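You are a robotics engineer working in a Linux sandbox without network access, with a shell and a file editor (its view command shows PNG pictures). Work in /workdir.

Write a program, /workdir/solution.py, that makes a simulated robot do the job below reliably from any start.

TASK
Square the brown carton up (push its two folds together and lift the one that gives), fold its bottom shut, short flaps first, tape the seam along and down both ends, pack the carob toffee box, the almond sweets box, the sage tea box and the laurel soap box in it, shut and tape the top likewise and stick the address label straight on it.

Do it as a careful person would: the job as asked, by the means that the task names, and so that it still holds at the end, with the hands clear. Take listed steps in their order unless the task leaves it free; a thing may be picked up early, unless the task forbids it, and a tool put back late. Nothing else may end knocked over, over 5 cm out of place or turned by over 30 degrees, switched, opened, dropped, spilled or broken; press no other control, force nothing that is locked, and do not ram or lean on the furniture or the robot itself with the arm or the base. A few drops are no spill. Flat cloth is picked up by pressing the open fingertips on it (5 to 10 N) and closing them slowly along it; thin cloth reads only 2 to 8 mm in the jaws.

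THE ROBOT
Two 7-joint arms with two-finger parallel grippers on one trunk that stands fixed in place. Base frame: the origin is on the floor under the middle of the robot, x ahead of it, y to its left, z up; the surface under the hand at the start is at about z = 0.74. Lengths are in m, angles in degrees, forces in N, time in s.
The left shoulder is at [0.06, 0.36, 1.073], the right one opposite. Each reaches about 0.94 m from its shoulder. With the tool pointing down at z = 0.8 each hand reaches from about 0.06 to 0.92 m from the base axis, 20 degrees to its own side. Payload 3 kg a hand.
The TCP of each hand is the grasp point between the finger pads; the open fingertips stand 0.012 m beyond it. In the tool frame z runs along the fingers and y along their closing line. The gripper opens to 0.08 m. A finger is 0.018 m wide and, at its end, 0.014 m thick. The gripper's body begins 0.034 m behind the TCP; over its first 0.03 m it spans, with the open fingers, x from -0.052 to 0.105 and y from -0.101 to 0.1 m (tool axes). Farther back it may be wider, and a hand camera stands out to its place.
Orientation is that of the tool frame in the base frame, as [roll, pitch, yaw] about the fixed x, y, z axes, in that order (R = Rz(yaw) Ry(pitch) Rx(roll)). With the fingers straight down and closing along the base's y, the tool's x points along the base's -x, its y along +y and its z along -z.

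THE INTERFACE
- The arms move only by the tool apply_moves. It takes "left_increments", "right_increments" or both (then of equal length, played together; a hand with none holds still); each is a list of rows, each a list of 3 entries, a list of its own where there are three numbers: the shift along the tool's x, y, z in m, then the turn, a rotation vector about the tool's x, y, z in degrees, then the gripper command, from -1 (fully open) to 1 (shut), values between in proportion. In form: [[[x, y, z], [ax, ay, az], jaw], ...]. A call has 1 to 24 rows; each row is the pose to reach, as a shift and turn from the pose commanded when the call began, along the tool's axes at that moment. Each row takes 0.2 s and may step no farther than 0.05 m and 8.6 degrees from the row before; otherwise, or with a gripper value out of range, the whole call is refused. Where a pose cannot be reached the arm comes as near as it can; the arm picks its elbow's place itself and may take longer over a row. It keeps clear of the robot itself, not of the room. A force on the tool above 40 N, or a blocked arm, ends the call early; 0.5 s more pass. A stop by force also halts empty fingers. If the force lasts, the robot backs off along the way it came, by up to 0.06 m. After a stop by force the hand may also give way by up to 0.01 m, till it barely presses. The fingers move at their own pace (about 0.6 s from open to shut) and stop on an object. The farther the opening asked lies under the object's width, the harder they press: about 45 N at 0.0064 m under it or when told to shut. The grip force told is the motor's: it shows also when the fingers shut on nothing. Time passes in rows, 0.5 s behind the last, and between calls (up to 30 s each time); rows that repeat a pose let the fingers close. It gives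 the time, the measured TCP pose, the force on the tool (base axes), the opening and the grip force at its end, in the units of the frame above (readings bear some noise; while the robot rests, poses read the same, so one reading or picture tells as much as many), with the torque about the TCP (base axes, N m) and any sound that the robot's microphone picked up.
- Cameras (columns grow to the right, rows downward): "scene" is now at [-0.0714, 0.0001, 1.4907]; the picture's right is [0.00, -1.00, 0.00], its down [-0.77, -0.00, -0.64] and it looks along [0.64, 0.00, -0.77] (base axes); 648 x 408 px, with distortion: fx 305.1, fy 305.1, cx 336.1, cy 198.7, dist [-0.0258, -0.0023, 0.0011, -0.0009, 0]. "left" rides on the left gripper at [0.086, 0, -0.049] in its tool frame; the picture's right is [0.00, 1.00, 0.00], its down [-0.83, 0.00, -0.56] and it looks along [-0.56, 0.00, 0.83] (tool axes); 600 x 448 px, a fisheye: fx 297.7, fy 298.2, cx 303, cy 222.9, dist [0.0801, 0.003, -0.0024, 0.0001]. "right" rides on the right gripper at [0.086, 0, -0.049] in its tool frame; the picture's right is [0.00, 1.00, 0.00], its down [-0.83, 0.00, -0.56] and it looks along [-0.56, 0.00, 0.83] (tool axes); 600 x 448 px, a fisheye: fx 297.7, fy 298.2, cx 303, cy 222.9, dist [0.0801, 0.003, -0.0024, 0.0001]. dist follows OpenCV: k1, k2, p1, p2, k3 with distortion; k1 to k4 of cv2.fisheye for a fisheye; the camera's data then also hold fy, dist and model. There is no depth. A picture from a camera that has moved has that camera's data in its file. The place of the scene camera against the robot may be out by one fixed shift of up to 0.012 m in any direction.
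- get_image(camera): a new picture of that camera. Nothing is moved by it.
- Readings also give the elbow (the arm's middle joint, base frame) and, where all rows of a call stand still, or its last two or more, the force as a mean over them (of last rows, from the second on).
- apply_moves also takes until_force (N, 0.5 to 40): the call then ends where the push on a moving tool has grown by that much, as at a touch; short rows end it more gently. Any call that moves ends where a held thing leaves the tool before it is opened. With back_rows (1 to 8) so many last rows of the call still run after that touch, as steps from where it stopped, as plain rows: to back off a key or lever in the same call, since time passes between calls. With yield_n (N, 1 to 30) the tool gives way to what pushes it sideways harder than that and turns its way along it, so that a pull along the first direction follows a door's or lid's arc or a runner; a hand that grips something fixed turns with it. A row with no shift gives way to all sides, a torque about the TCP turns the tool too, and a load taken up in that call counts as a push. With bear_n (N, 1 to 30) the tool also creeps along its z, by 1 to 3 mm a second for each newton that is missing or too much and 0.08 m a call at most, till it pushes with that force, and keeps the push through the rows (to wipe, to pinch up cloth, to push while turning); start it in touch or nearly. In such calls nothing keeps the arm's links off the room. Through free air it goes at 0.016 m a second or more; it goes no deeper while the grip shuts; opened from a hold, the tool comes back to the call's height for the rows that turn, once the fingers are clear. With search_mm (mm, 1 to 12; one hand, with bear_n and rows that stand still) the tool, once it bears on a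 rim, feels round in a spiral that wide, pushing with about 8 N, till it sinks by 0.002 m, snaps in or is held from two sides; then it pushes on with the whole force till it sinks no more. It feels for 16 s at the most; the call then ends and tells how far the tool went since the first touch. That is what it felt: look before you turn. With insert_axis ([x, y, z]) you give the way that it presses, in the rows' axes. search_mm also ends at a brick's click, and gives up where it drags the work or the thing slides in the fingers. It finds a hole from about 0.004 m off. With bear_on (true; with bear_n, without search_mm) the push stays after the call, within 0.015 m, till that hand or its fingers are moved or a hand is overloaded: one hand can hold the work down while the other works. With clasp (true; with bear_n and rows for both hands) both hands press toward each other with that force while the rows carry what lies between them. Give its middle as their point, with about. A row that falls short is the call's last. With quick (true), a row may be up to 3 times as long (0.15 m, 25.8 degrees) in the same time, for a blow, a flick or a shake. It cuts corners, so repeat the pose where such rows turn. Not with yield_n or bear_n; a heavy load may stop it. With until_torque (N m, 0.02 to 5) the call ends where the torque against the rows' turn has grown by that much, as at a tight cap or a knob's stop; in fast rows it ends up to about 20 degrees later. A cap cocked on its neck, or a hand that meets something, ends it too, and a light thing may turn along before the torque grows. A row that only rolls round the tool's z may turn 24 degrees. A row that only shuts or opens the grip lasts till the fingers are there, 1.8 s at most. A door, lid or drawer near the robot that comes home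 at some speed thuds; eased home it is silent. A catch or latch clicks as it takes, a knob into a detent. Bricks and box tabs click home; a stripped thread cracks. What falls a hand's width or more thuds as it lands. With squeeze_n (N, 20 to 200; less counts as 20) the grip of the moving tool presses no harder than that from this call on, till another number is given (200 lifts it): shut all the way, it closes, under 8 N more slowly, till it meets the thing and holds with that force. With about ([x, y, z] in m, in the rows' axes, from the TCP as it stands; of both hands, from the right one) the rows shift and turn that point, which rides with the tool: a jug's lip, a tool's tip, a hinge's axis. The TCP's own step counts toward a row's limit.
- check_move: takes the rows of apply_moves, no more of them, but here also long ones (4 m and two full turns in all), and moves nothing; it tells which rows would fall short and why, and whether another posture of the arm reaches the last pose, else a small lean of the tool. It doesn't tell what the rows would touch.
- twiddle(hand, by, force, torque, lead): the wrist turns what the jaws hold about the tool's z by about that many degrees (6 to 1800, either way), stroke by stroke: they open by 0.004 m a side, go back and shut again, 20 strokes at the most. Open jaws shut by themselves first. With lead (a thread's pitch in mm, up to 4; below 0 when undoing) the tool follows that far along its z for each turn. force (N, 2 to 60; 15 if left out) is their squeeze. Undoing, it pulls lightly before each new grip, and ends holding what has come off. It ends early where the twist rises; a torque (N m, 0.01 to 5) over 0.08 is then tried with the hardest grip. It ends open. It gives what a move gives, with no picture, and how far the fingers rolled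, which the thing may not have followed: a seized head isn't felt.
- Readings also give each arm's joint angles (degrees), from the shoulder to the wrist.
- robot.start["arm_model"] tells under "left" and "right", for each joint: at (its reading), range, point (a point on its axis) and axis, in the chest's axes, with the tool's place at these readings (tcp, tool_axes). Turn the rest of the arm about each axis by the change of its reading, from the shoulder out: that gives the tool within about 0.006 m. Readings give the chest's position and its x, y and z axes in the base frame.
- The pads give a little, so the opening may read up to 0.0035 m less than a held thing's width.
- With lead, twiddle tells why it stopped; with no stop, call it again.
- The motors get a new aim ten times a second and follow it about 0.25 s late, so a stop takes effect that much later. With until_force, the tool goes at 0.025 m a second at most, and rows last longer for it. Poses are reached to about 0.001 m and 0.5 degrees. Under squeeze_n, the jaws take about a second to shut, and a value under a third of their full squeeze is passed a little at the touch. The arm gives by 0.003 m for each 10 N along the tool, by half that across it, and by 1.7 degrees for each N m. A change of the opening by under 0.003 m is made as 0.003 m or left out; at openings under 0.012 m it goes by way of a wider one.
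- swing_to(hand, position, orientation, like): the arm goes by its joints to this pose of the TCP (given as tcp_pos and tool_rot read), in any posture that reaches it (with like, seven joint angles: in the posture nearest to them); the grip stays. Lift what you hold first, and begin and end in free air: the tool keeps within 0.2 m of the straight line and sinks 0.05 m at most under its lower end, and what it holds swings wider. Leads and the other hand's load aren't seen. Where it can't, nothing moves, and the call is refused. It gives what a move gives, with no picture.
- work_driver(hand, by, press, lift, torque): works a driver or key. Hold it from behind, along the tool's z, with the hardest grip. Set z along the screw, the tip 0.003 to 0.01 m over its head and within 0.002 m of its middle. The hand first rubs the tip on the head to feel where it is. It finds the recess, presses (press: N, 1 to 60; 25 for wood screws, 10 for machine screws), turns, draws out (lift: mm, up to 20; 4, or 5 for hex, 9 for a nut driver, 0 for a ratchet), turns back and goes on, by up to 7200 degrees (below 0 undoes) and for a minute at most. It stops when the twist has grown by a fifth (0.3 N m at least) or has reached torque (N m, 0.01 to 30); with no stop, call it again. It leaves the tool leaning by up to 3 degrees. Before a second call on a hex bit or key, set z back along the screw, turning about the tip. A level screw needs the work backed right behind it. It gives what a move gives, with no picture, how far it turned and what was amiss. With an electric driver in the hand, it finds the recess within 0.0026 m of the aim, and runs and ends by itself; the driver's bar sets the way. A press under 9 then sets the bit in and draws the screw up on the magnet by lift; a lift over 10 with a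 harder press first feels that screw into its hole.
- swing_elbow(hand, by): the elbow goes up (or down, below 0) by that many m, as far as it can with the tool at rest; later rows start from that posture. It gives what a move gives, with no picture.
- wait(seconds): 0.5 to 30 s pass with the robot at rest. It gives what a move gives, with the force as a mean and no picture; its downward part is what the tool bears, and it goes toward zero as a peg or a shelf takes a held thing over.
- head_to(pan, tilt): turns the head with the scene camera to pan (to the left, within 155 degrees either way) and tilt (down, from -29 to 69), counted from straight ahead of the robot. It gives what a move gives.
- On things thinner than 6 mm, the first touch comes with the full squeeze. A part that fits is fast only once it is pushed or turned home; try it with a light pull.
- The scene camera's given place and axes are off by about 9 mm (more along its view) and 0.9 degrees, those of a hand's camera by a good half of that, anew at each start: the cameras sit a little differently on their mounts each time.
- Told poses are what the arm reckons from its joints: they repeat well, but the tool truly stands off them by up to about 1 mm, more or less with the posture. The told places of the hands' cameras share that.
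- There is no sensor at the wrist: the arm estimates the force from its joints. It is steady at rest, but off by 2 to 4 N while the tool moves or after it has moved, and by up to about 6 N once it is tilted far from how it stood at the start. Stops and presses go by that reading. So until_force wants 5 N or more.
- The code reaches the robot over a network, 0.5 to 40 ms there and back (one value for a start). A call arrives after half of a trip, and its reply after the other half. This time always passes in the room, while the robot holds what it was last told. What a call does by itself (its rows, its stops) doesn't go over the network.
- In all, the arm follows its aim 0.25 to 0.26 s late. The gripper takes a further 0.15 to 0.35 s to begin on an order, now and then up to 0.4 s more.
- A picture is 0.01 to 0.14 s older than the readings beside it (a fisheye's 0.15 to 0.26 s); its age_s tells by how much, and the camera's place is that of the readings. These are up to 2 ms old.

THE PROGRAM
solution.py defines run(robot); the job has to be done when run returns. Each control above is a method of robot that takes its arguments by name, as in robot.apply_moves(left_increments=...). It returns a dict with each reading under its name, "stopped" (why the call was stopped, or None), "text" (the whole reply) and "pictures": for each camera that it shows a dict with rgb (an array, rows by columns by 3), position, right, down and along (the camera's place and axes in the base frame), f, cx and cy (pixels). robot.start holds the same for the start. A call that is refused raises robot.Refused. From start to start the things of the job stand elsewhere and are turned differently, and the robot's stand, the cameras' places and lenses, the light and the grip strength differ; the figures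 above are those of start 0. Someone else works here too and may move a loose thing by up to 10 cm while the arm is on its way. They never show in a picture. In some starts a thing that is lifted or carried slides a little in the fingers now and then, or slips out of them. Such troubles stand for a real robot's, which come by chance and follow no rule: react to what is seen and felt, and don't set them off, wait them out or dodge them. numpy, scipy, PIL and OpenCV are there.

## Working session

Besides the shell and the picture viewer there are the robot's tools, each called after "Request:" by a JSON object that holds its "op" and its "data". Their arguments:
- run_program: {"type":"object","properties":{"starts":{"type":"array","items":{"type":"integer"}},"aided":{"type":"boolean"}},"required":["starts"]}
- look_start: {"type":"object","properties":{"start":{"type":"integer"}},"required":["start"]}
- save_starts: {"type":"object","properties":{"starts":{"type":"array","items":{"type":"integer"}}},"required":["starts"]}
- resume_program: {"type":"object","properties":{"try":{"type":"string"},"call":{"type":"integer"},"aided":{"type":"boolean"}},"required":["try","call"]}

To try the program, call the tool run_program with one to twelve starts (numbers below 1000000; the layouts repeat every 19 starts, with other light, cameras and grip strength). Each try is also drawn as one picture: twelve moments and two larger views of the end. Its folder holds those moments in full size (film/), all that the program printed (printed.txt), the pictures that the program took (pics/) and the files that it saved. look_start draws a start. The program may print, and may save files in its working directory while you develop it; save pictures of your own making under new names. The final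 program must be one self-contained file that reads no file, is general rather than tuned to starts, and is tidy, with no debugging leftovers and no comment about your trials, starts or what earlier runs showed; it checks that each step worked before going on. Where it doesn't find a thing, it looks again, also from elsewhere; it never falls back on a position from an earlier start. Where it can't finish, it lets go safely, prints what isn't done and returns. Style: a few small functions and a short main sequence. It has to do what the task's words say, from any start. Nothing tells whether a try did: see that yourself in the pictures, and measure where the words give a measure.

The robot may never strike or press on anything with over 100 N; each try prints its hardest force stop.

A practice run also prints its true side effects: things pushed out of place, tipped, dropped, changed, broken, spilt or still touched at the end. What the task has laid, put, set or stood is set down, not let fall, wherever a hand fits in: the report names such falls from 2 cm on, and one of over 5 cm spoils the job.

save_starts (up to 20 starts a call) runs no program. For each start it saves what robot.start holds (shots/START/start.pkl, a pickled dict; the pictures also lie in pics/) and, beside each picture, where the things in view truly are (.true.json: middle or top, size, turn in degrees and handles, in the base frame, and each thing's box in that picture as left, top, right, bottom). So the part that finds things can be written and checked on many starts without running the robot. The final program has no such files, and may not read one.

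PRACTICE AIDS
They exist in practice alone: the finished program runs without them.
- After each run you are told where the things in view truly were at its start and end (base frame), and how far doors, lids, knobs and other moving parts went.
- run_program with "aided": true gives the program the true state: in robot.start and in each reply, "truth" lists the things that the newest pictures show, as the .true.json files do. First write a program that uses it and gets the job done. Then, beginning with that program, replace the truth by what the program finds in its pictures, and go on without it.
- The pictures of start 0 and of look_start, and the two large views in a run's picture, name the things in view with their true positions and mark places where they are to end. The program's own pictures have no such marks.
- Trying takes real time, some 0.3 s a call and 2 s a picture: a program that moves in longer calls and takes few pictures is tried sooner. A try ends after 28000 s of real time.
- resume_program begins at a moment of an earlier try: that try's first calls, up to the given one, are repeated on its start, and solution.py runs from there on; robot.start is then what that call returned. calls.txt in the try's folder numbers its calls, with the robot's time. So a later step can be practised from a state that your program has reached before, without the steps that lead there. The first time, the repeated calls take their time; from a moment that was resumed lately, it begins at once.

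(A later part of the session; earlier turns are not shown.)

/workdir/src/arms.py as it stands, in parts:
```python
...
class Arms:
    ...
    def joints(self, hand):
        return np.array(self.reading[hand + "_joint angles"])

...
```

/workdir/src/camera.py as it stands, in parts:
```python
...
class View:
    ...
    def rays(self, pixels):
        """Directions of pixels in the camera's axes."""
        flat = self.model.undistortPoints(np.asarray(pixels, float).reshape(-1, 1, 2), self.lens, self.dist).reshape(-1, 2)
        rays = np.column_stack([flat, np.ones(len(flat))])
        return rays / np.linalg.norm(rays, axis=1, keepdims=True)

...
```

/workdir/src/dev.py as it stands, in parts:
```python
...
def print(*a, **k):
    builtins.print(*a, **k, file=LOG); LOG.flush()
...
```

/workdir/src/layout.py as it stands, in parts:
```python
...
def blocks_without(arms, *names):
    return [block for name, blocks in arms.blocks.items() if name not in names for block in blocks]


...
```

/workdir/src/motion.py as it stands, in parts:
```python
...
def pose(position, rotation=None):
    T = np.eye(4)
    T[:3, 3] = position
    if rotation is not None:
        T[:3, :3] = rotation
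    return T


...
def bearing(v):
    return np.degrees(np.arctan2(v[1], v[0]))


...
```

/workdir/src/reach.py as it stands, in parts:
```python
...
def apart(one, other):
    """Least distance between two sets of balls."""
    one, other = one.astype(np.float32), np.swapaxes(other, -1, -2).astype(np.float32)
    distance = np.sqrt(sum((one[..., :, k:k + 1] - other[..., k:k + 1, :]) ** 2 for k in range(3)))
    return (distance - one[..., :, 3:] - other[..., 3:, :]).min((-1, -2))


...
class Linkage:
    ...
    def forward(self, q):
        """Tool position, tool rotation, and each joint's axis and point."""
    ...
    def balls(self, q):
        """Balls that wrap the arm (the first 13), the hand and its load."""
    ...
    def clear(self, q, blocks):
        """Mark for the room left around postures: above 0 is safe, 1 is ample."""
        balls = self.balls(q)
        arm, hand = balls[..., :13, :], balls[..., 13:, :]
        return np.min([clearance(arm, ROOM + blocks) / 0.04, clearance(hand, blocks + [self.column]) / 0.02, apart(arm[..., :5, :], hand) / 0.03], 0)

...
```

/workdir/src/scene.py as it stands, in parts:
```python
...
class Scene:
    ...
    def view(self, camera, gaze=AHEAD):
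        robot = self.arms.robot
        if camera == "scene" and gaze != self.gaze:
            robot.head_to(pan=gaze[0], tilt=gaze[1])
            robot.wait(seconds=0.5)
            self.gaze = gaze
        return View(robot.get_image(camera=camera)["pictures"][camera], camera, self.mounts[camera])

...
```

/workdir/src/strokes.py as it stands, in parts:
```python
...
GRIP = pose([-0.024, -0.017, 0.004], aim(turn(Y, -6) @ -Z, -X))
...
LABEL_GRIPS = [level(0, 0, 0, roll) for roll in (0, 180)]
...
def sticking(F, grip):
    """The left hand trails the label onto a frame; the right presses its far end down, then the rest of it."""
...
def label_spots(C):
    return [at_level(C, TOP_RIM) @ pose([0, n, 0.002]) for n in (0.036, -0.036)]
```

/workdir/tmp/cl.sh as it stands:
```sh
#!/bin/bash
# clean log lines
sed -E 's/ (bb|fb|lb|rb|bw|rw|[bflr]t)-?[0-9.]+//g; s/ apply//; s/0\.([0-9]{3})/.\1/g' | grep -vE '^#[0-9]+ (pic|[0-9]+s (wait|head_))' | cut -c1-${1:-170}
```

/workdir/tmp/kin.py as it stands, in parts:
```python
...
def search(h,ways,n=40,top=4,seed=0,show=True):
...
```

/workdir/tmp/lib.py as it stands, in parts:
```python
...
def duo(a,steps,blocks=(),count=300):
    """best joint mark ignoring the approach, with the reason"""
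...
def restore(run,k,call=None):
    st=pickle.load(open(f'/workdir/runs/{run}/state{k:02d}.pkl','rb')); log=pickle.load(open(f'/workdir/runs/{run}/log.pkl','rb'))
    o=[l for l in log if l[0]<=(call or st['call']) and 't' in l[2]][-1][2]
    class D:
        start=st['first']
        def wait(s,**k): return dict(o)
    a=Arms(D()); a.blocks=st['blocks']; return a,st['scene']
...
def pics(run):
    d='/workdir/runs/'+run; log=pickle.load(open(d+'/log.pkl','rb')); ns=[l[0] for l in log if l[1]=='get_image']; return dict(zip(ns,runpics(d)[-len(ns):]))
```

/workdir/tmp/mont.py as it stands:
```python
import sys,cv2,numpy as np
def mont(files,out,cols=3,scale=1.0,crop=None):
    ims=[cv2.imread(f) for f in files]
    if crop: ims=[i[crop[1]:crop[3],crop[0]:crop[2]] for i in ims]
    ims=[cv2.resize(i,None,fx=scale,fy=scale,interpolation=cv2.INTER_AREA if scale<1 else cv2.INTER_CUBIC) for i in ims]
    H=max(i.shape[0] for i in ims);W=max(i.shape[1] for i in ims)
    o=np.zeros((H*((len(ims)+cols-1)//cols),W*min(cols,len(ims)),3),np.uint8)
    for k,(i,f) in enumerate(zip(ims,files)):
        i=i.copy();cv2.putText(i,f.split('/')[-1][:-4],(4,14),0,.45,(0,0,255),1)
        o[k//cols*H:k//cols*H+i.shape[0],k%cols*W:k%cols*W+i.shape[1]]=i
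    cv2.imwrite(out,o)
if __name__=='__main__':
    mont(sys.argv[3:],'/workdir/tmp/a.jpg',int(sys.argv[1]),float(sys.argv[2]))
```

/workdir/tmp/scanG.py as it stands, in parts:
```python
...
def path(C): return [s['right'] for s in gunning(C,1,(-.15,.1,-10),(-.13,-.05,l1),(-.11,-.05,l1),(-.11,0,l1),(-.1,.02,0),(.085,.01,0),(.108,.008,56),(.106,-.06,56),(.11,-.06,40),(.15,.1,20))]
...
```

```bash
cd /workdir && cat tmp/t5.py; python3 tmp/t5.py 081_start32 556 582; grep -E "^#(569|57[0-5]) " runs/081_start32/log.txt | cut -c1-250; grep -h "  grip " runs/081_start*/log.txt | awk '{print $4,$5,$9,$10}' | tr '\n' ';'
```

```text
exec(open('tmp/lib.py').read())
def roller(run,a,b):
    last={}
    for n,name,o in pickle.load(open(f'runs/{run}/log.pkl','rb')):
        tr={t['name']:t for t in o.get('truth',[])}; last.update(tr)
        if a<=n<=b and 'red tape gun' in tr and 't' in o:
            g=tr['red tape gun']; T=pose(o['right_tcp_pos'],Rotation.from_euler('xyz',o['right_tool_rot'],degrees=True).as_matrix())
            c,h=np.array(g['centre']),np.array(g['handles'][0]); d=unit(c-h); z=unit(np.cross(d,np.cross(-T[:3,2],d))); R=np.column_stack([d,np.cross(z,d),z])@turn(Z,-10.4); r=c+R@ROLLER
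            k=last['brown carton']; C=level(*k['centre'][:2],0,k['yaw']); print(n,'roller',(1000*placed(np.linalg.inv(C),r)).round(),'carton',k['centre'],k['yaw'],k['tilt'],'F',(np.array(o['right_force'])@C[:3,:3]).round(1),'L',o['left_force'],o.get('heard',''))
if __name__=='__main__': roller(sys.argv[1],*map(int,sys.argv[2:]))
556 roller [143. -49. 788.] carton [0.396, -0.104, 0.787] 39.0 90 F [-3.5 -2.8  1.3] L [-2.6, 1.0, 18.3] 
557 roller [132. -51. 789.] carton [0.396, -0.104, 0.787] 39.0 90 F [-3.2 -3.  -1.2] L [-2.7, 0.9, 18.3] 
558 roller [129. -50. 789.] carton [0.396, -0.104, 0.787] 39.0 90 F [-3.2 -3.3 -1.1] L [-3.1, 0.7, 18.6] 
559 roller [125. -49. 788.] carton [0.396, -0.104, 0.787] 39.0 90 F [-2.7 -3.5 -0.5] L [-2.7, 0.4, 18.1] 
560 roller [124. -50. 789.] carton [0.396, -0.104, 0.787] 39.0 90 F [-2.6 -2.9 -1.2] L [-2.6, 0.7, 18.1] 
561 roller [124. -51. 789.] carton [0.396, -0.104, 0.787] 39.0 90 F [-2.7 -2.7 -1.5] L [-2.6, 0.6, 18.0] 
562 roller [123. -50. 789.] carton [0.396, -0.104, 0.787] 39.0 90 F [-2.6 -2.9 -1.5] L [-2.6, -0.2, 17.5] 
563 roller [120. -49. 789.] carton [0.396, -0.104, 0.787] 39.0 90 F [-3.  -2.2 -1.6] L [-3.1, 0.6, 18.5] 
564 roller [120. -51. 788.] carton [0.396, -0.104, 0.787] 39.0 90 F [-2.1 -2.6 -1.4] L [-2.6, 0.8, 18.4] 
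565 roller [122. -50. 788.] carton [0.396, -0.104, 0.787] 39.0 90 F [-0.4 -3.2 -1.2] L [-2.3, 0.3, 17.8] 
566 roller [120. -50. 788.] carton [0.396, -0.104, 0.787] 39.0 90 F [ 1.2 -2.6 -1.8] L [-2.8, 0.6, 18.3] 
567 roller [118. -50. 789.] carton [0.396, -0.104, 0.787] 39.0 90 F [ 2.5 -2.5 -0.8] L [-2.5, 0.3, 18.1] 
568 roller [119. -50. 788.] carton [0.396, -0.104, 0.787] 39.0 90 F [ 4.1 -2.1 -0.8] L [-2.6, 0.3, 18.1] 
569 roller [119. -52. 808.] carton [0.396, -0.104, 0.787] 39.0 90 F [ 1.7 -3.4  0.3] L [-2.7, 0.4, 18.2] 
570 roller [120. -52. 808.] carton [0.396, -0.104, 0.787] 39.0 90 F [ 2.4 -2.6 -0.1] L [-2.7, 0.2, 18.1] 
571 roller [118. -51. 808.] carton [0.396, -0.104, 0.787] 39.0 90 F [ 2.7 -1.4  0.2] L [-3.0, 0.2, 18.4] 
572 roller [119. -53. 806.] carton [0.396, -0.104, 0.787] 39.0 90 F [ 3.2 -2.1 -0.6] L [-2.6, 0.4, 18.1] 
573 roller [121. -51. 806.] carton [0.396, -0.104, 0.787] 39.0 90 F [ 3.5 -2.4 -0.9] L [-2.7, 0.1, 18.0] 
574 roller [120. -53. 805.] carton [0.396, -0.104, 0.787] 39.0 90 F [ 3.6 -2.3 -0.4] L [-2.7, 0.3, 18.2] 
575 roller [121. -53. 805.] carton [0.396, -0.105, 0.787] 39.0 90 F [ 4.7 -3.  -0.9] L [-2.6, -0.5, 17.9] 
576 roller [120. -58. 806.] carton [0.38, -0.114, 0.787] 39.0 90 F [-2.6 -3.3  0.6] L [-0.1, 0.9, 0.2] 
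577 roller [120. -58. 806.] carton [0.38, -0.114, 0.787] 39.0 90 F [-2.5 -3.2  0.6] L [-0.2, 0.9, 0.3] 
578 roller [120. -58. 806.] carton [0.38, -0.114, 0.787] 39.0 90 F [-2.5 -3.2  0.4] L [-0.2, 0.9, 0.3] 
579 roller [152. -63. 806.] carton [0.359, -0.137, 0.787] 37.0 90 F [-3.5 -1.7 -0.2] L [-0.6, -0.5, 1.5] 
580 roller [151. -60. 806.] carton [0.359, -0.137, 0.787] 37.0 90 F [-3.2 -2.5 -0.5] L [0.0, 0.2, 0.8] 
581 roller [  75. -152. 1035.] carton [0.359, -0.137, 0.787] 37.0 90 F [-4.4 -2.4 -0.7] L [-0.3, -0.3, 0.8] 
582 roller [ -61. -309. 1035.] carton [0.359, -0.137, 0.787] 37.0 90 F [-3.1 -3.2 -1.4] L [0.4, 0.8, 1.1] 
#569 890s apply R[0.551 -0.066 0.977] F[3.5 -1.6 0.3] w22 bb90.0 bt90.3 bw92.5 fb90.0 ft90.3 lb89.7 lt90.0 lw87.4 rb89.7 rt90.0
#570 890s apply R[0.550 -0.067 0.978] F[3.5 -0.5 -0.1] w22 bb90.0 bt90.3 bw92.5 fb90.0 ft90.3 lb89.7 lt90.0 lw87.4 rb89.7 rt90.0
#571 891s apply R[0.548 -0.068 0.978] F[3.0 0.6 0.2] w22 bb90.0 bt90.3 bw92.5 fb90.0 ft90.3 lb89.7 lt90.0 lw87.4 rb89.7 rt90.0
#572 892s apply R[0.547 -0.069 0.977] F[3.8 0.4 -0.6] w22 bb90.0 bt90.3 bw92.6 fb90.0 ft90.3 lb89.7 lt90.0 lw87.4 rb89.7 rt90.0
#573 893s apply R[0.545 -0.070 0.977] F[4.2 0.3 -0.9] w23 bb90.0 bt90.3 bw92.6 fb90.0 ft90.3 lb89.7 lt90.0 lw87.4 rb89.7 rt90.0
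#574 893s apply R[0.543 -0.072 0.978] F[4.2 0.5 -0.4] w23 bb90.0 bt90.3 bw92.6 fb90.0 ft90.3 lb89.7 lt90.0 lw87.4 rb89.7 rt90.0
#575 894s apply R[0.542 -0.073 0.977] F[5.5 0.6 -0.9] w23 bb90.0 bt90.3 bw92.6 fb90.0 ft90.3 lb89.7 lt90.0 lw87.4 rb89.7 rt90.0
8] ry6 7] ry6;6] ry5 7] ry6;6] ry6 6] ry6;6] ry5 7] ry7;8] ry8 7] ry7;6] ry7 8] ry7;8] ry7 7] ry7;5] ry6 7] ry6;3] ry5 8] ry9;4] ry5 8] ry8;5] ry5 7] ry7;4] ry4 7] ry7;10] ry7 8] ry6;6] ry5 8] ry6;9] ry7 8] ry6;5] ry5 7] ry6;8] ry7 7] ry7;8] ry6 7] ry7;9] ry7 8] ry7;8] ry6 8] ry7;9] ry7 8] ry7;9] ry7 7] ry6;9] ry6 8] ry7;9] ry6 7] ry6;6] ry7 6] ry6;4] ry6 7] ry6;7] ry7 6] ry6;4] ry6 7] ry6;10] ry7 7] ry6;9] ry6 7] ry6;10] ry7 7] ry6;11] ry7 7] ry6;7] ry7 8] ry8;8] ry6 7] ry7;8] ry8 7] ry8;9] ry7 7] ry8;7] ry8 8] ry7;7] ry6 7] ry7;8] ry7 7] ry6;7] ry6 7] ry7;3] ry6 8] ry6;-1] ry3 7] ry6;0] ry4 8] ry7;-4] ry1 8] ry7;0] ry4 7] ry6;-5] ry1 7] ry7;-5] ry2 6] ry7;-0] ry4 7] ry7;10] ry8 7] ry7;8] ry6 7] ry7;9] ry8 6] ry7;8] ry6 6] ry7;10] ry7 8] ry7;9] ry6 8] ry7;9] ry8 7] ry7;8] ry7 7] ry7;
```

```bash
cd /workdir && cat > tmp/g6.py <<'EOF'
exec(open('tmp/lib.py').read())
import re
def grip_pics(run):
    P=pics(run); out=[]; last=None
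    for l in open(f'runs/{run}/log.txt'):
        m=re.match(r'#(\d+) pic right',l)
        if m: last=int(m.group(1))
        if l.startswith('  grip'): out.append((last,P[last],l.strip()))
    return out
if __name__=='__main__':
    for r in sys.argv[1:]:
        for x in grip_pics(r): print(*x)
EOF
python3 tmp/g6.py 081_start32 081_start31; python3 tmp/mont.py 3 0.8 $(python3 tmp/g6.py 081_start32 | awk 'NR<=4{print $2}') $(python3 tmp/g6.py 081_start31 | awk 'NR<=2{print $2}')
```

```text
274 /workdir/runs/081_start32/pics/305_right.png grip [-24 17 3] ry6 true [-27 17 8] ry6
280 /workdir/runs/081_start32/pics/312_right.png grip [-24 17 -1] ry3 true [-26 17 7] ry6
545 /workdir/runs/081_start32/pics/582_right.png grip [-24 17 0] ry4 true [-26 17 8] ry7
551 /workdir/runs/081_start32/pics/588_right.png grip [-25 17 -4] ry1 true [-26 17 8] ry7
604 /workdir/runs/081_start32/pics/642_right.png grip [-24 17 0] ry4 true [-27 17 7] ry6
611 /workdir/runs/081_start32/pics/650_right.png grip [-25 17 -5] ry1 true [-26 17 7] ry7
649 /workdir/runs/081_start32/pics/689_right.png grip [-25 17 -5] ry2 true [-26 17 6] ry7
674 /workdir/runs/081_start32/pics/715_right.png grip [-24 17 -0] ry4 true [-26 16 7] ry7
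245 /workdir/runs/081_start31/pics/273_right.png grip [-23 17 7] ry8 true [-27 15 8] ry7
256 /workdir/runs/081_start31/pics/286_right.png grip [-23 17 7] ry6 true [-28 18 7] ry7
507 /workdir/runs/081_start31/pics/543_right.png grip [-23 17 8] ry7 true [-27 16 7] ry6
518 /workdir/runs/081_start31/pics/556_right.png grip [-23 17 7] ry6 true [-28 18 7] ry7
```

View /workdir/tmp/a.jpg

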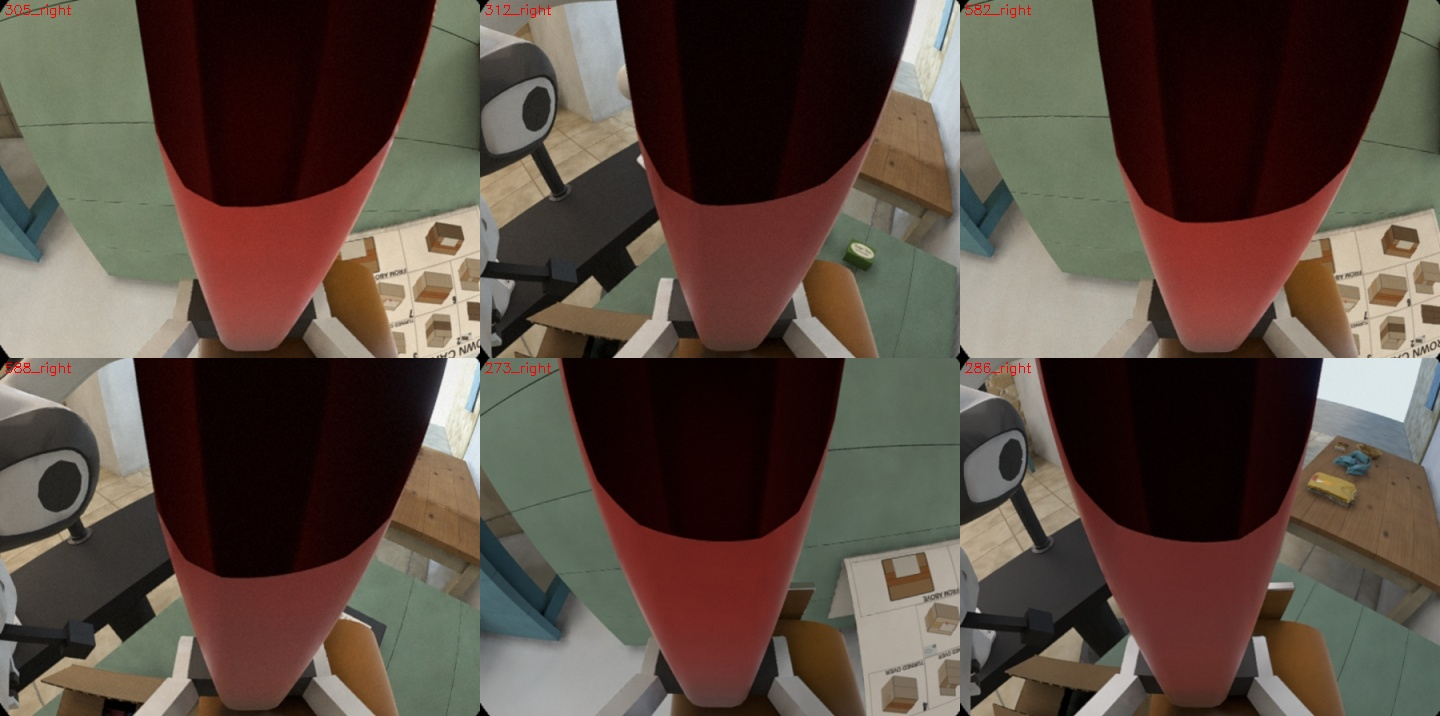

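```bash
cd /workdir && cat > tmp/g7.py <<'EOF'
exec(open('tmp/g6.py').read().split("if __name__")[0])
def height(view,tool,lo,hi):
    r, g, b = view.rgb.transpose(2, 0, 1)
    parts = cv2.connectedComponents(((r > 1.45 * np.maximum(g, b)) & (g < 1.3 * b + 4)).astype(np.uint8))[1]
    handle = parts == max(1, parts[200, 303])
    rows = [row for row in range(lo, hi, 8) if handle[row].sum() > 30 and parts[200, 303]]
    if len(rows) < 6: return np.nan,np.nan
    eye = GRIP @ np.linalg.inv(tool) @ view.pose
    one, other = (view.rays([[np.flatnonzero(handle[row])[end], row] for row in rows]) @ eye[:3, :3].T for end in (0, -1))
    points = eye[:3, 3] + (one + other) * 0.011 / np.abs(other - one)[:, 1:2]
    return np.median(points[:,2])*1000,np.median(points[:,0])*1000
import ast
for d in sorted(glob.glob('runs/0[78]*_start*')):
    run=d[5:]
    if run<'078' or not os.path.exists(d+'/log.pkl'): continue
    log=pickle.load(open(d+'/log.pkl','rb')); out=[]
    for n,f,l in grip_pics(run):
        o=[x for x in log if x[0]<=n and 't' in x[2]][-1][2]; T=pose(o['right_tcp_pos'],Rotation.from_euler('xyz',o['right_tool_rot'],degrees=True).as_matrix())
        v=view(f); m=re.search(r'true \[(\S+) (\S+) (\S+)\] ry(\S+)',l)
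        out.append('%.0f/%.0f(%s)'%(height(v,T,40,180)[0],height(v,T,180,260)[0],'%s,%s,%s'%m.group(1,3,4) if m else '?'))
    print(run,*out)
EOF
OMP_NUM_THREADS=1 python3 tmp/g7.py 2>&1 | cut -c1-220
```

```text
078_start17 14/15(-26,6,7)
079_start18 5/5(-25,9,8)
080_start1 8/7(-28,7,6) 8/8(-26,8,6) 8/7(-27,8,6) 9/8(-27,8,6)
080_start11 3/3(-26,8,6) 3/3(-27,8,6) 5/4(-27,7,6) 3/3(-27,8,7)
080_start12 12/11(-26,7,8) 10/10(-27,7,7) 13/13(-26,6,7) 12/12(-27,5,7) 13/12(-26,8,9) 11/11(-27,7,8)
080_start14
080_start15 16/16(-27,7,6) 14/15(-27,8,6) 17/16(-26,7,6) 14/14(-26,8,6)
080_start16 13/13(-26,7,6) 11/11(-26,7,6) 13/13(-27,7,6) 11/11(-26,6,6)
080_start17 15/14(-26,6,6) 15/15(-26,6,7)
080_start18 3/3(-26,8,7) 3/3(-25,9,7) 4/3(-26,7,7) 4/4(-25,9,6)
080_start3
080_start6 20/19(-27,6,5) 20/20(-27,6,6) 20/20(-26,7,6) 20/20(-27,6,6)
080_start9 13/13(-27,7,7) 14/14(-26,7,7) 13/12(-27,7,6) 13/13(-27,7,6)
081_start14 16/16(-26,7,6) 15/15(-26,7,6) 18/18(-26,6,6) 16/16(-27,7,7)
081_start19 13/13(-26,7,7) 13/13(-26,8,7) 13/12(-26,7,7) 13/13(-26,7,6)
081_start21 14/14(-25,8,9) 13/13(-27,8,8) 12/12(-26,7,7) 12/12(-27,7,7)
081_start23 11/11(-27,8,6) 12/12(-26,8,6) 12/12(-27,8,6) 13/13(-26,7,6)
081_start24 11/11(-26,7,7) 10/10(-26,7,7) 11/10(-26,8,7) 9/9(-27,8,7) 10/10(-27,8,7) 10/9(-27,7,6) 9/9(-26,8,7) 9/9(-26,7,6)
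081_start26 15/15(-27,6,6) 16/16(-27,7,6) 14/14(-26,6,6) 15/15(-27,7,6)
081_start29 7/7(-26,7,6) 5/6(-26,7,6) 7/7(-27,7,6) 5/5(-27,7,6)
081_start3 9/8(-26,8,8) 7/6(-26,7,7) 10/9(-26,7,8) 7/7(-26,7,8)
081_start31 25/24(-27,8,7) 23/23(-28,7,7) 24/23(-27,7,6) 22/22(-28,7,7)
081_start32 26/26(-27,8,6) 24/25(-26,7,6) 26/27(-26,8,7) 25/26(-26,8,7) 26/26(-27,7,6) 25/26(-26,7,7) 27/28(-26,6,7) 27/27(-26,7,7)
081_start36 9/9(-26,7,7) 9/9(-28,7,7) 11/10(-26,6,7) 10/10(-28,6,7)
081_start8 15/15(-27,8,7) 14/14(-26,8,7) 16/16(-26,7,7) 16/15(-27,7,7)
```

```bash
cd /workdir && grep -h -B0 "enter.*False" runs/0[78]*/log.txt | sort | uniq -c | sort -rn | head; cat > tmp/s1.py <<'EOF'
exec(open('tmp/lib.py').read())
for run,call,q1 in (('081_start3',673,[39,22,7,86,43,79,-14]),('081_start14',666,[-50,22,102,122,27,50,-176])):
    a,sc=restore(run,16,call); L=a.links['left']; q0=a.joints('left'); print(run,q0,q1,a.joints('right'),a.aimed['right'][:3,3])
    q=q0+np.linspace(0,1,9)[:,None]*(np.array(q1)-q0); p,R=L.forward(q)[:2]; print(p.round(3)); print(apart(L.balls(q),a.links['right'].balls(a.joints('right'))).round(3)); print(L.clear(q,[]).round(2))
    for F in label_spots(sc['carton']):
        for g in LABEL_GRIPS: print(duo(a,sticking(F,g),blocks_without(a,'carton')),end=' ')
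    print(sc['carton'][:3,3],bearing(sc['carton'][:,0]))
EOF
python3 tmp/s1.py; grep -h "ready.* / 2" runs/08*/log.txt | awk '{print $2}' | sort | uniq -c; for d in runs/08*; do sed -n '/^STEP 16/,$p' $d/log.txt | grep -E "ready|enter" | tr '\n' ';' | cut -c1-200; echo; done
```

```text
     58 --
     16   enter left False dq  [ 39  22   7  86  43  79 -14]
     15   enter left False dq  [ -50   22  102  122   27   50 -176]
      8   enter left False dq  [ 37  26   8  79  41  86 -17]
      2   enter right False dq  [ -8  37  19  77  77 116  81]
      2   enter left False dq  [ 34  23   8  83  38  94 -27]
      1   enter right False dq  [-20  30  27  83  59 116  65]
      1   enter right False dq  [ 16  26  -8  84  74 116  64]
      1   enter right False dq  [ 137  -43 -117   85   41  103   74]
      1   enter right False dq  [ -6  26   4  85  72 111  65]
081_start3 [  46.   -29.5   -2.9  148.5  -54.5   38.6 -189. ] [39, 22, 7, 86, 43, 79, -14] [-11.9  -4.6 -19.7 155.    6.2  25.1 -48.2] [ 0.4222 -0.5764  0.9003]
[[ 0.432  0.077  1.137]
 [ 0.452  0.061  1.141]
 [ 0.465  0.039  1.138]
 [ 0.47   0.011  1.131]
 [ 0.47  -0.025  1.123]
 [ 0.464 -0.066  1.117]
 [ 0.455 -0.11   1.115]
 [ 0.445 -0.156  1.12 ]
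 [ 0.436 -0.2    1.134]]
[0.338 0.328 0.322 0.303 0.303 0.287 0.255 0.206 0.166]
[2.55 2.54 2.53 2.52 2.51 2.5  2.49 2.48 2.47]
(np.float64(0.5398333072662354), 'b@7:16-20') (np.float64(0.5398339033126831), 'b@7:13-20') (np.float64(0.2836563582557441), 'r:j4@7') (np.float64(0.2836563582557441), 'r:j4@7') [ 0.4346 -0.2151  0.74  ] -138.39946890332754
081_start14 [ -26.4  -18.    25.4  128.8 -138.6  -29.2   44.1] [-50, 22, 102, 122, 27, 50, -176] [ 11.5 -21.7 -15.3 132.3  -4.5  62.6 -13. ] [ 0.5196 -0.4001  1.1375]
[[ 0.517  0.25   1.137]
 [ 0.563  0.173  1.14 ]
 [ 0.597  0.117  1.142]
 [ 0.617  0.079  1.137]
 [ 0.62   0.05   1.121]
 [ 0.598  0.02   1.097]
 [ 0.549 -0.019  1.08 ]
 [ 0.475 -0.066  1.088]
 [ 0.384 -0.111  1.134]]
[0.45  0.43  0.375 0.333 0.296 0.256 0.21  0.171 0.145]
[2.88 3.26 3.52 3.61 3.7  3.79 3.88 3.97 4.06]
(np.float64(0.4398680775698343), 'r:j4@7') (np.float64(0.4398680775698343), 'r:j4@7') (np.float64(0.07724396565659977), 'r:j2@7') (np.float64(0.07724396565659977), 'r:j2@7') [ 0.3464 -0.107   0.74  ] -120.7366684104637
     89 0
     98 1
  ready 1 / 2 3.60 l0r0 0s;  enter left False dq  [ 34  23   9  83  37  94 -27];  enter left True dq [0 0 0 0 0 0 0] [ 34  23   9  83  37  94 -27];  enter right True dq [ 2  0 -1  0 -1  0  1] [ -4 -43

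  ready 0 / 2 3.62 l0r0 0s;  enter left True dq [ 0  1  1  0 -1  0  1] [ -11   46   76   87    1   76 -178];  ready 0 / 2 2.89 l2r1 1s;

  ready 0 / 2 3.46 l1r0 0s;  enter left True dq [0 0 0 0 1 0 0] [ -10   45   75   88    2   69 -172];  ready 0 / 2 2.98 l2r0 1s;


  ready 1 / 2 3.52 l0r0 0s;  enter left True dq [ 1  0 -1  0  0  0  0] [-14 -23   1 129   0  74 -14];  ready 0 / 1 3.26 l2r0 1s;  ready 0 / 2 3.46 l0r0 0s;  enter right True dq [0 0 0 0 0 0 0] [ 74 -7

  ready 1 / 2 3.46 l0r0 0s;  enter left True dq [-2  0  3  0 -1  0  0] [ 42  22  -3  85  45  86 -19];  ready 0 / 2 3.23 l2r0 2s;


  ready 1 / 2 3.34 l1r0 0s;  ready 0 / 2 3.30 l0r0 3s;


  ready 1 / 2 3.63 l0r0 0s;  enter left False dq  [ 34  23   8  83  38  94 -27];  enter left False dq  [ 34  23   8  83  38  94 -27];  enter left True dq [ 2  0 -2  0  1  0  0] [ 34  23   8  83  38  9


  enter left True dq [ 2  2 -1  0 -1  2  0] [-114   49  129  151  -77   36  -34];  ready 0 / 2 3.22 l2r0 0s;  enter left False dq  [ -35   45   88  103    0   76 -181];  enter left True dq [ 0  1  1  

  ready 0 / 2 3.37 l0r0 0s;  enter left False dq  [ -50   22  102  122   27   50 -176];  enter left False dq  [ -50   22  102  122   27   50 -176];  enter right True dq [0 0 0 0 0 0 0] [ 87 -69 -47 14

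  enter left True dq [-1  0  1  0  0  0  0] [ 37 -11  -7 139 -26   8 -62];  ready 0 / 2 3.25 l2r0 0s;  enter left True dq [0 0 0 0 0 0 0] [  -9   46   75   88    1   69 -172];  ready 0 / 2 2.92 l2r0 1

  ready 0 / 2 3.62 l0r0 0s;  enter left True dq [ 0  1  1  0 -1  0  1] [  -9   47   77   88   -1   72 -174];  ready 0 / 2 2.81 l2r1 1s;

  ready 0 / 2 3.56 l0r0 0s;  ready 0 / 1 3.55 l1r0 0s;  ready 0 / 2 3.45 l0r0 0s;  enter left True dq [ 0  0  0  0 -1  0  0] [ -11   44   74   88    3   72 -176];  ready 0 / 2 3.04 l2r0 1s;

  ready 0 / 2 3.58 l0r0 0s;  enter right True dq [ 2  0 -2  0 -1 -1  1] [-14 -46  24 148  32  71 -72];  enter left False dq  [ -11   45   74   86    2   79 -181];  enter left True dq [0 0 0 0 0 0 0] [

  ready 0 / 2 3.60 l0r0 0s;  enter left False dq  [ -12   44   74   87    3   74 -177];  enter left True dq [0 0 0 0 0 0 0] [ -12   44   74   87    3   74 -177];  ready 0 / 2 3.05 l2r0 2s;

  ready 0 / 2 3.57 l0r0 0s;  enter left False dq  [ -12   45   75   87    2   76 -179];  enter left True dq [ 0  1  1  0 -1  0  1] [ -17   41   74   91    6   76 -182];  ready 1 / 2 2.92 l2r0 2s;

  ready 1 / 2 3.63 l0r0 0s;  enter left False dq  [ 39  22   7  86  43  79 -14];  enter left False dq  [ 39  22   7  86  43  79 -14];  enter left False dq  [ 39  22   7  86  43  79 -14];  enter left F

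  ready 0 / 2 3.50 l1r0 0s;  ready 0 / 1 3.59 l0r0 0s;  ready 0 / 2 3.54 l0r0 0s;  enter left True dq [ 0  1  1  0 -1  0  0] [ -12   44   74   87    3   74 -177];  enter right True dq [0 0 0 0 0 0 0] 


  ready 0 / 2 3.60 l1r0 0s;  ready 0 / 1 3.61 l0r0 0s;  ready 0 / 2 3.61 l0r0 0s;  enter left False dq  [  11   29   48   88   26   69 -183];  enter left True dq [0 0 1 0 0 0 0] [  11   29   48   88  

  ready 0 / 2 3.62 l0r0 0s;  enter left True dq [ 0  1  1  0 -1  0  1] [  -9   44   73   89    3   68 -172];  ready 0 / 2 2.92 l2r0 1s;
```

```bash
cd /workdir && for n in 23 24 3 14 26 19 36; do echo == $n; grep -n "FAILED" runs/081_start$n/log.txt | grep -v "no way" | cut -c1-260; done; awk '/FAILED/{c++} c<1' runs/081_start23/log.txt | tail -22 | tmp/cl.sh 200
```

```text
== 23
119:  FAILED a move was stopped (stopped in row 1 (right hand): the force on the tool passed its limit at 47 N (the readings are from after the stop); the commande clear_boxes:1495 insist:1428 park_box:1485 take_box:1472 play:312 ['3.55 r0l0'] [0.95, 0.97, 0.9
598:  FAILED a move was stopped (fell short) pack:1725 insist:1428 pack_box:1717 take_box:1476 play:312 ['2.96 l0r0'] [0.97, 0.99, 0.62, 0.99]
== 24
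802:  FAILED the tape does not go down the end run:1871 insist:1428 tape:1692 lay:1672 ['3.43 r0l0'] [0.97, 0.9, 0.58, 0.96]
837:  FAILED a move was stopped (stopped in row 1 (right hand): the held thing left the tool; the commanded pose is now the measured one) approach:1372 ready:362 <genexpr>:362 enter:384 play:312 ['3.55 l0r0', '3.40 l1r1'] [0.97, 0.9, 0.58, 0.96]
== 3
122:  FAILED the carob toffee box is not in the hand work:1500 clear_boxes:1495 insist:1428 park_box:1485 take_box:1473 ['3.63 l0r0'] [0.0, 0.0, 0.95, 0.97]
605:  FAILED a move was stopped (stopped in row 3 (left hand): the held thing left the tool; the commanded pose is now the measured one) approach:1372 ready:362 <genexpr>:362 enter:384 play:312 ['3.61 l0r0', '3.57 l0r0'] [0.48, 0.91, 0.96, 0.63]
== 14
630:  FAILED the almond sweets box is not in the hand insist:1428 pack:1725 insist:1428 pack_box:1717 take_box:1473 ['3.49 l0r0'] [0.91, 0.96, 0.73, 0.96]
== 26
121:  FAILED a move was stopped (stopped in row 5 (left hand): the held thing left the tool; the commanded pose is now the measured one) clear_boxes:1495 insist:1428 park_box:1485 take_box:1476 play:312 ['3.65 l0r0'] [0.92, 0.69, 0.92, 0.84]
637:  FAILED the sage tea box is not in the hand insist:1428 pack:1725 insist:1428 pack_box:1717 take_box:1473 ['3.44 l0r0'] [1.0, 0.7, 0.96, 0.93]
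== 19
616:  FAILED a move was stopped (stopped in row 8 (left hand): the held thing left the tool; the commanded pose is now the measured one) approach:1372 ready:362 <genexpr>:362 enter:384 play:312 ['3.61 l0r0', '3.58 l0r0'] [0.83, 0.99, 0.99, 0.95]
651:  FAILED a move was stopped (stopped in row 7 (right hand): the held thing left the tool; the commanded pose is now the measured one) pack:1725 insist:1428 pack_box:1717 take_box:1476 play:312 ['3.62 l0r0'] [0.83, 0.99, 0.99, 0.95]
681:  FAILED a move was stopped (stopped in row 5 (left hand): the held thing left the tool; the commanded pose is now the measured one) pack:1725 insist:1428 pack_box:1717 take_box:1476 play:312 ['3.61 l0r0'] [0.83, 0.99, 0.99, 0.95]
== 36
357:  FAILED a move was stopped (stopped in row 5 (right hand): the held thing left the tool; the commanded pose is now the measured one) run:1871 insist:1428 tape:1690 take_gun:1685 play:312 ['3.56 r0l0'] [0.84, 0.95, 0.99, 0.8]
#60 98s R[.300 .123 .970] F[2.3 0.0 -3.0] w51 lw2.0
#61 100s R[.439 .301 .968] F[0.5 -1.5 -1.8] w51 
  ready 1 / 2 3.11 l0r0 1s
#63 104s R[.439 .300 .816] F[0.8 -0.6 -1.5] w51 lw2.0
#64 106s R[.439 .300 .776] F[0.9 -1.6 2.6] w51 lw2.0
#65 107s R[.439 .299 .776] F[1.3 -0.5 -0.1] w78 lw2.0
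#66 109s R[.439 .299 .826] F[1.5 -1.1 -1.9] w78 lw2.0
#67 110s R[.439 .300 .900] F[2.7 -0.4 -1.6] w78 lw2.0
  note almond (.441,.299,180) err[1 -1] -0.4
#71 120s R[.426 .055 .872] F[0.9 -1.0 -1.9] w78 lw2.0
  ready 0 / 1 3.52 r0l0 0s
  note sage t (.427,.055,73) err[1 -0] 0.4
#74 122s R[.428 .054 .870] F[0.2 -1.3 -0.8] w78 lw2.0
#75 123s R[.427 .055 .830] F[0.4 -0.2 0.6] w78 lw2.0
#76 125s R[.428 .055 .789] F[-0.7 -8.9 23.2] w78 lw2.0
#77 127s R[.427 .057 .791] F[1.7 -0.9 0.1] w46 lw2.0 stopped in row 1 (right hand): the force on the tool passed its limit at 47 N (the readings are from after the stop); the commande
```

```bash
cd /workdir && cat > tmp/b5.py <<'EOF'
exec(open('tmp/lib.py').read())
run,a,b=sys.argv[1],int(sys.argv[2]),int(sys.argv[3]); last={}
for n,name,o in pickle.load(open(f'runs/{run}/log.pkl','rb')):
    for t in o.get('truth',[]):
        if t['name'].endswith(' box'):
            k=(tuple(np.round(t['centre'],3).tolist()),t['yaw'],t.get('tilt'))
            if a<=n<=b and (t['name'] not in last or np.linalg.norm(np.subtract(k[0],last[t['name']][0]))>.002): print(n,name,t['name'][:6],k,'was',last.get(t['name']))
            last[t['name']]=k
EOF
python3 tmp/b5.py 081_start23 66 95; sed -n 119,150p runs/081_start23/log.txt | tmp/cl.sh 140; echo; sed -n 588,600p runs/081_start23/log.txt | tmp/cl.sh 240; echo == 3;  sed -n 114,122p runs/081_start3/log.txt | tmp/cl.sh 140; echo == 14; sed -n 622,630p runs/081_start14/log.txt | tmp/cl.sh 140; echo == 26; sed -n 629,637p runs/081_start26/log.txt | tmp/cl.sh 140
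```

```text
76 apply_moves sage t ((0.372, 0.07, 0.759), -105.0, 0) was ((0.426, 0.055, 0.76), -107.0, 0)
77 apply_moves sage t ((0.385, 0.068, 0.76), -105.0, 0) was ((0.372, 0.07, 0.759), -105.0, 0)
79 apply_moves sage t ((0.388, 0.068, 0.76), -105.0, 0) was ((0.385, 0.069, 0.76), -105.0, 0)
93 apply_moves sage t ((0.388, 0.068, 0.8), -105.0, 0) was ((0.387, 0.068, 0.76), -105.0, 0)
94 apply_moves sage t ((0.386, 0.067, 0.948), -105.0, 0) was ((0.388, 0.068, 0.8), -105.0, 0)
95 apply_moves sage t ((0.579, 0.339, 0.95), 0.0, 0) was ((0.386, 0.067, 0.948), -105.0, 0)
  FAILED a move was stopped (stopped in row 1 (right hand): the force on the tool passed its limit at 47 N (the readings are from after the 
a move was stopped (stopped in row 1 (right hand): the force on the tool passed its limit at 47 N (the readings are from after the stop); th
#78 128s L[.480 .460 1.160] F[-0.6 0.7 -0.6] w80 lw2.0
#79 132s R[.427 .057 .900] F[1.6 -1.1 -1.4] w30 lw2.0
#81 138s R[.519 -.400 1.137] F[2.1 -0.1 -0.3] w30
#82 139s L[.520 .400 1.160] F[-0.4 0.9 0.5] w80
  WITHDRAW ['3.55 r0l0'] [0.97, 0.94, 0.97]
  LET GO done
#83 144s L[.426 .055 .871] F[-0.1 1.7 0.1] w80 lw2.0
  ready 0 / 2 3.48 l0r0 0s
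  note sage t (.389,.067,75) err[1 -1] -0.0
  NOT POISED []
#86 146s L[.390 .068 .870] F[1.7 0.8 0.9] w80 lw2.0
  ready 0 / 2 3.52 l0r0 0s
  note sage t (.389,.067,75) err[1 -1] 0.1
#89 148s L[.389 .067 .872] F[1.0 1.6 0.7] w80 lw2.0
#90 149s L[.389 .067 .832] F[0.5 -0.2 0.1] w80 lw2.0
#91 151s L[.389 .068 .781] F[0.2 -0.3 2.3] w80 lw2.0
#92 154s L[.389 .068 .781] F[0.5 -0.4 1.8] w46 lw2.0
#93 155s L[.389 .068 .822] F[0.6 -0.1 -0.2] w46 lw2.0
#94 157s L[.387 .067 .970] F[-1.3 -0.1 -1.5] w46 lw2.0
#95 160s L[.579 .340 .972] F[-0.4 -0.7 0.5] w46
  ready 1 / 2 3.53 l0r0 0s
#97 163s L[.580 .340 .820] F[1.3 -0.6 0.4] w46
#98 166s L[.580 .339 .782] F[1.0 -1.0 1.8] w46 stopped in row 11 (left hand): the force on the tool changed by as much as was asked; the com
#99 168s L[.580 .339 .782] F[1.0 -0.9 1.7] w78

  ready 0 / 2 2.99 l0r0 2s
  note almond (.441,.299,180) err[1 -1] -0.4
#429 682s R[.440 .299 .867] F[1.6 -1.7 -1.4] w78
#430 683s R[.440 .299 .827] F[2.2 -1.4 -0.4] w78
#431 686s R[.440 .299 .777] F[0.7 -1.3 -0.7] w78
#432 688s R[.440 .299 .777] F[0.7 -1.7 -0.9] w51
#433 689s R[.440 .299 .817] F[2.9 -1.5 -3.0] w51
#434 691s R[.440 .299 .945] F[2.3 -0.3 -2.6] w51 right hand out of reach, approached as far as the arm can: row 7 (row 7: the arm would meet the other arm; short by .025 m and 0.
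  FAILED a move was stopped (fell short) pack:1725 insist:1428 pack_box:1717 take_box:1476 play:312 ['2.96 l0r0'] [0.97, 0.99, 0.62, 0.99]
a move was stopped (fell short)
#435 693s L[.520 .280 1.198] F[-0.1 -1.0 0.5] w30
== 3
  ready 0 / 2 3.60 l0r0 1s
  note carob  (.280,-.033,175) err[-2 -0] -0.1
#76 132s L[.281 -.034 .863] F[-0.2 1.0 -1.7] w80 lw2.0
#77 133s L[.280 -.034 .823] F[-1.8 0.2 -0.6] w80 lw2.0
#78 135s L[.281 -.034 .772] F[-1.2 -0.6 -1.0] w80 lw2.0
#79 138s L[.281 -.034 .772] F[-1.1 -0.8 -0.8] w1 lw2.0
  FAILED the carob toffee box is not in the hand work:1500 clear_boxes:1495 insist:1428 park_box:1485 take_box:1473 ['3.63 l0r0'] [0.0, 0.0,
== 14
  ready 1 / 2 3.38 l0r1 0s
  note almond (.360,.299,180) err[-0 -1] -0.1
#456 715s R[.360 .299 .867] F[0.3 0.5 1.9] w78
#457 716s R[.360 .300 .827] F[-0.4 0.6 1.8] w78
#458 718s R[.360 .300 .777] F[0.1 2.8 0.5] w78
#459 722s R[.360 .300 .777] F[0.2 2.7 0.5] w0
  FAILED the almond sweets box is not in the hand insist:1428 pack:1725 insist:1428 pack_box:1717 take_box:1473 ['3.49 l0r0'] [0.91, 0.96, 0
== 26
  ready 1 / 2 3.16 r2l0 0s
  note sage t (.556,.210,173) err[0 0] 0.5
#464 733s R[.556 .210 .871] F[-0.2 -0.6 0.0] w78
#465 734s R[.556 .210 .832] F[-0.5 0.9 -1.5] w78
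#466 737s R[.556 .211 .782] F[-0.1 0.4 -0.5] w78
#467 740s R[.556 .210 .781] F[-0.9 -0.2 -1.4] w0
  FAILED the sage tea box is not in the hand insist:1428 pack:1725 insist:1428 pack_box:1717 take_box:1473 ['3.44 l0r0'] [1.0, 0.7, 0.96, 0.
```

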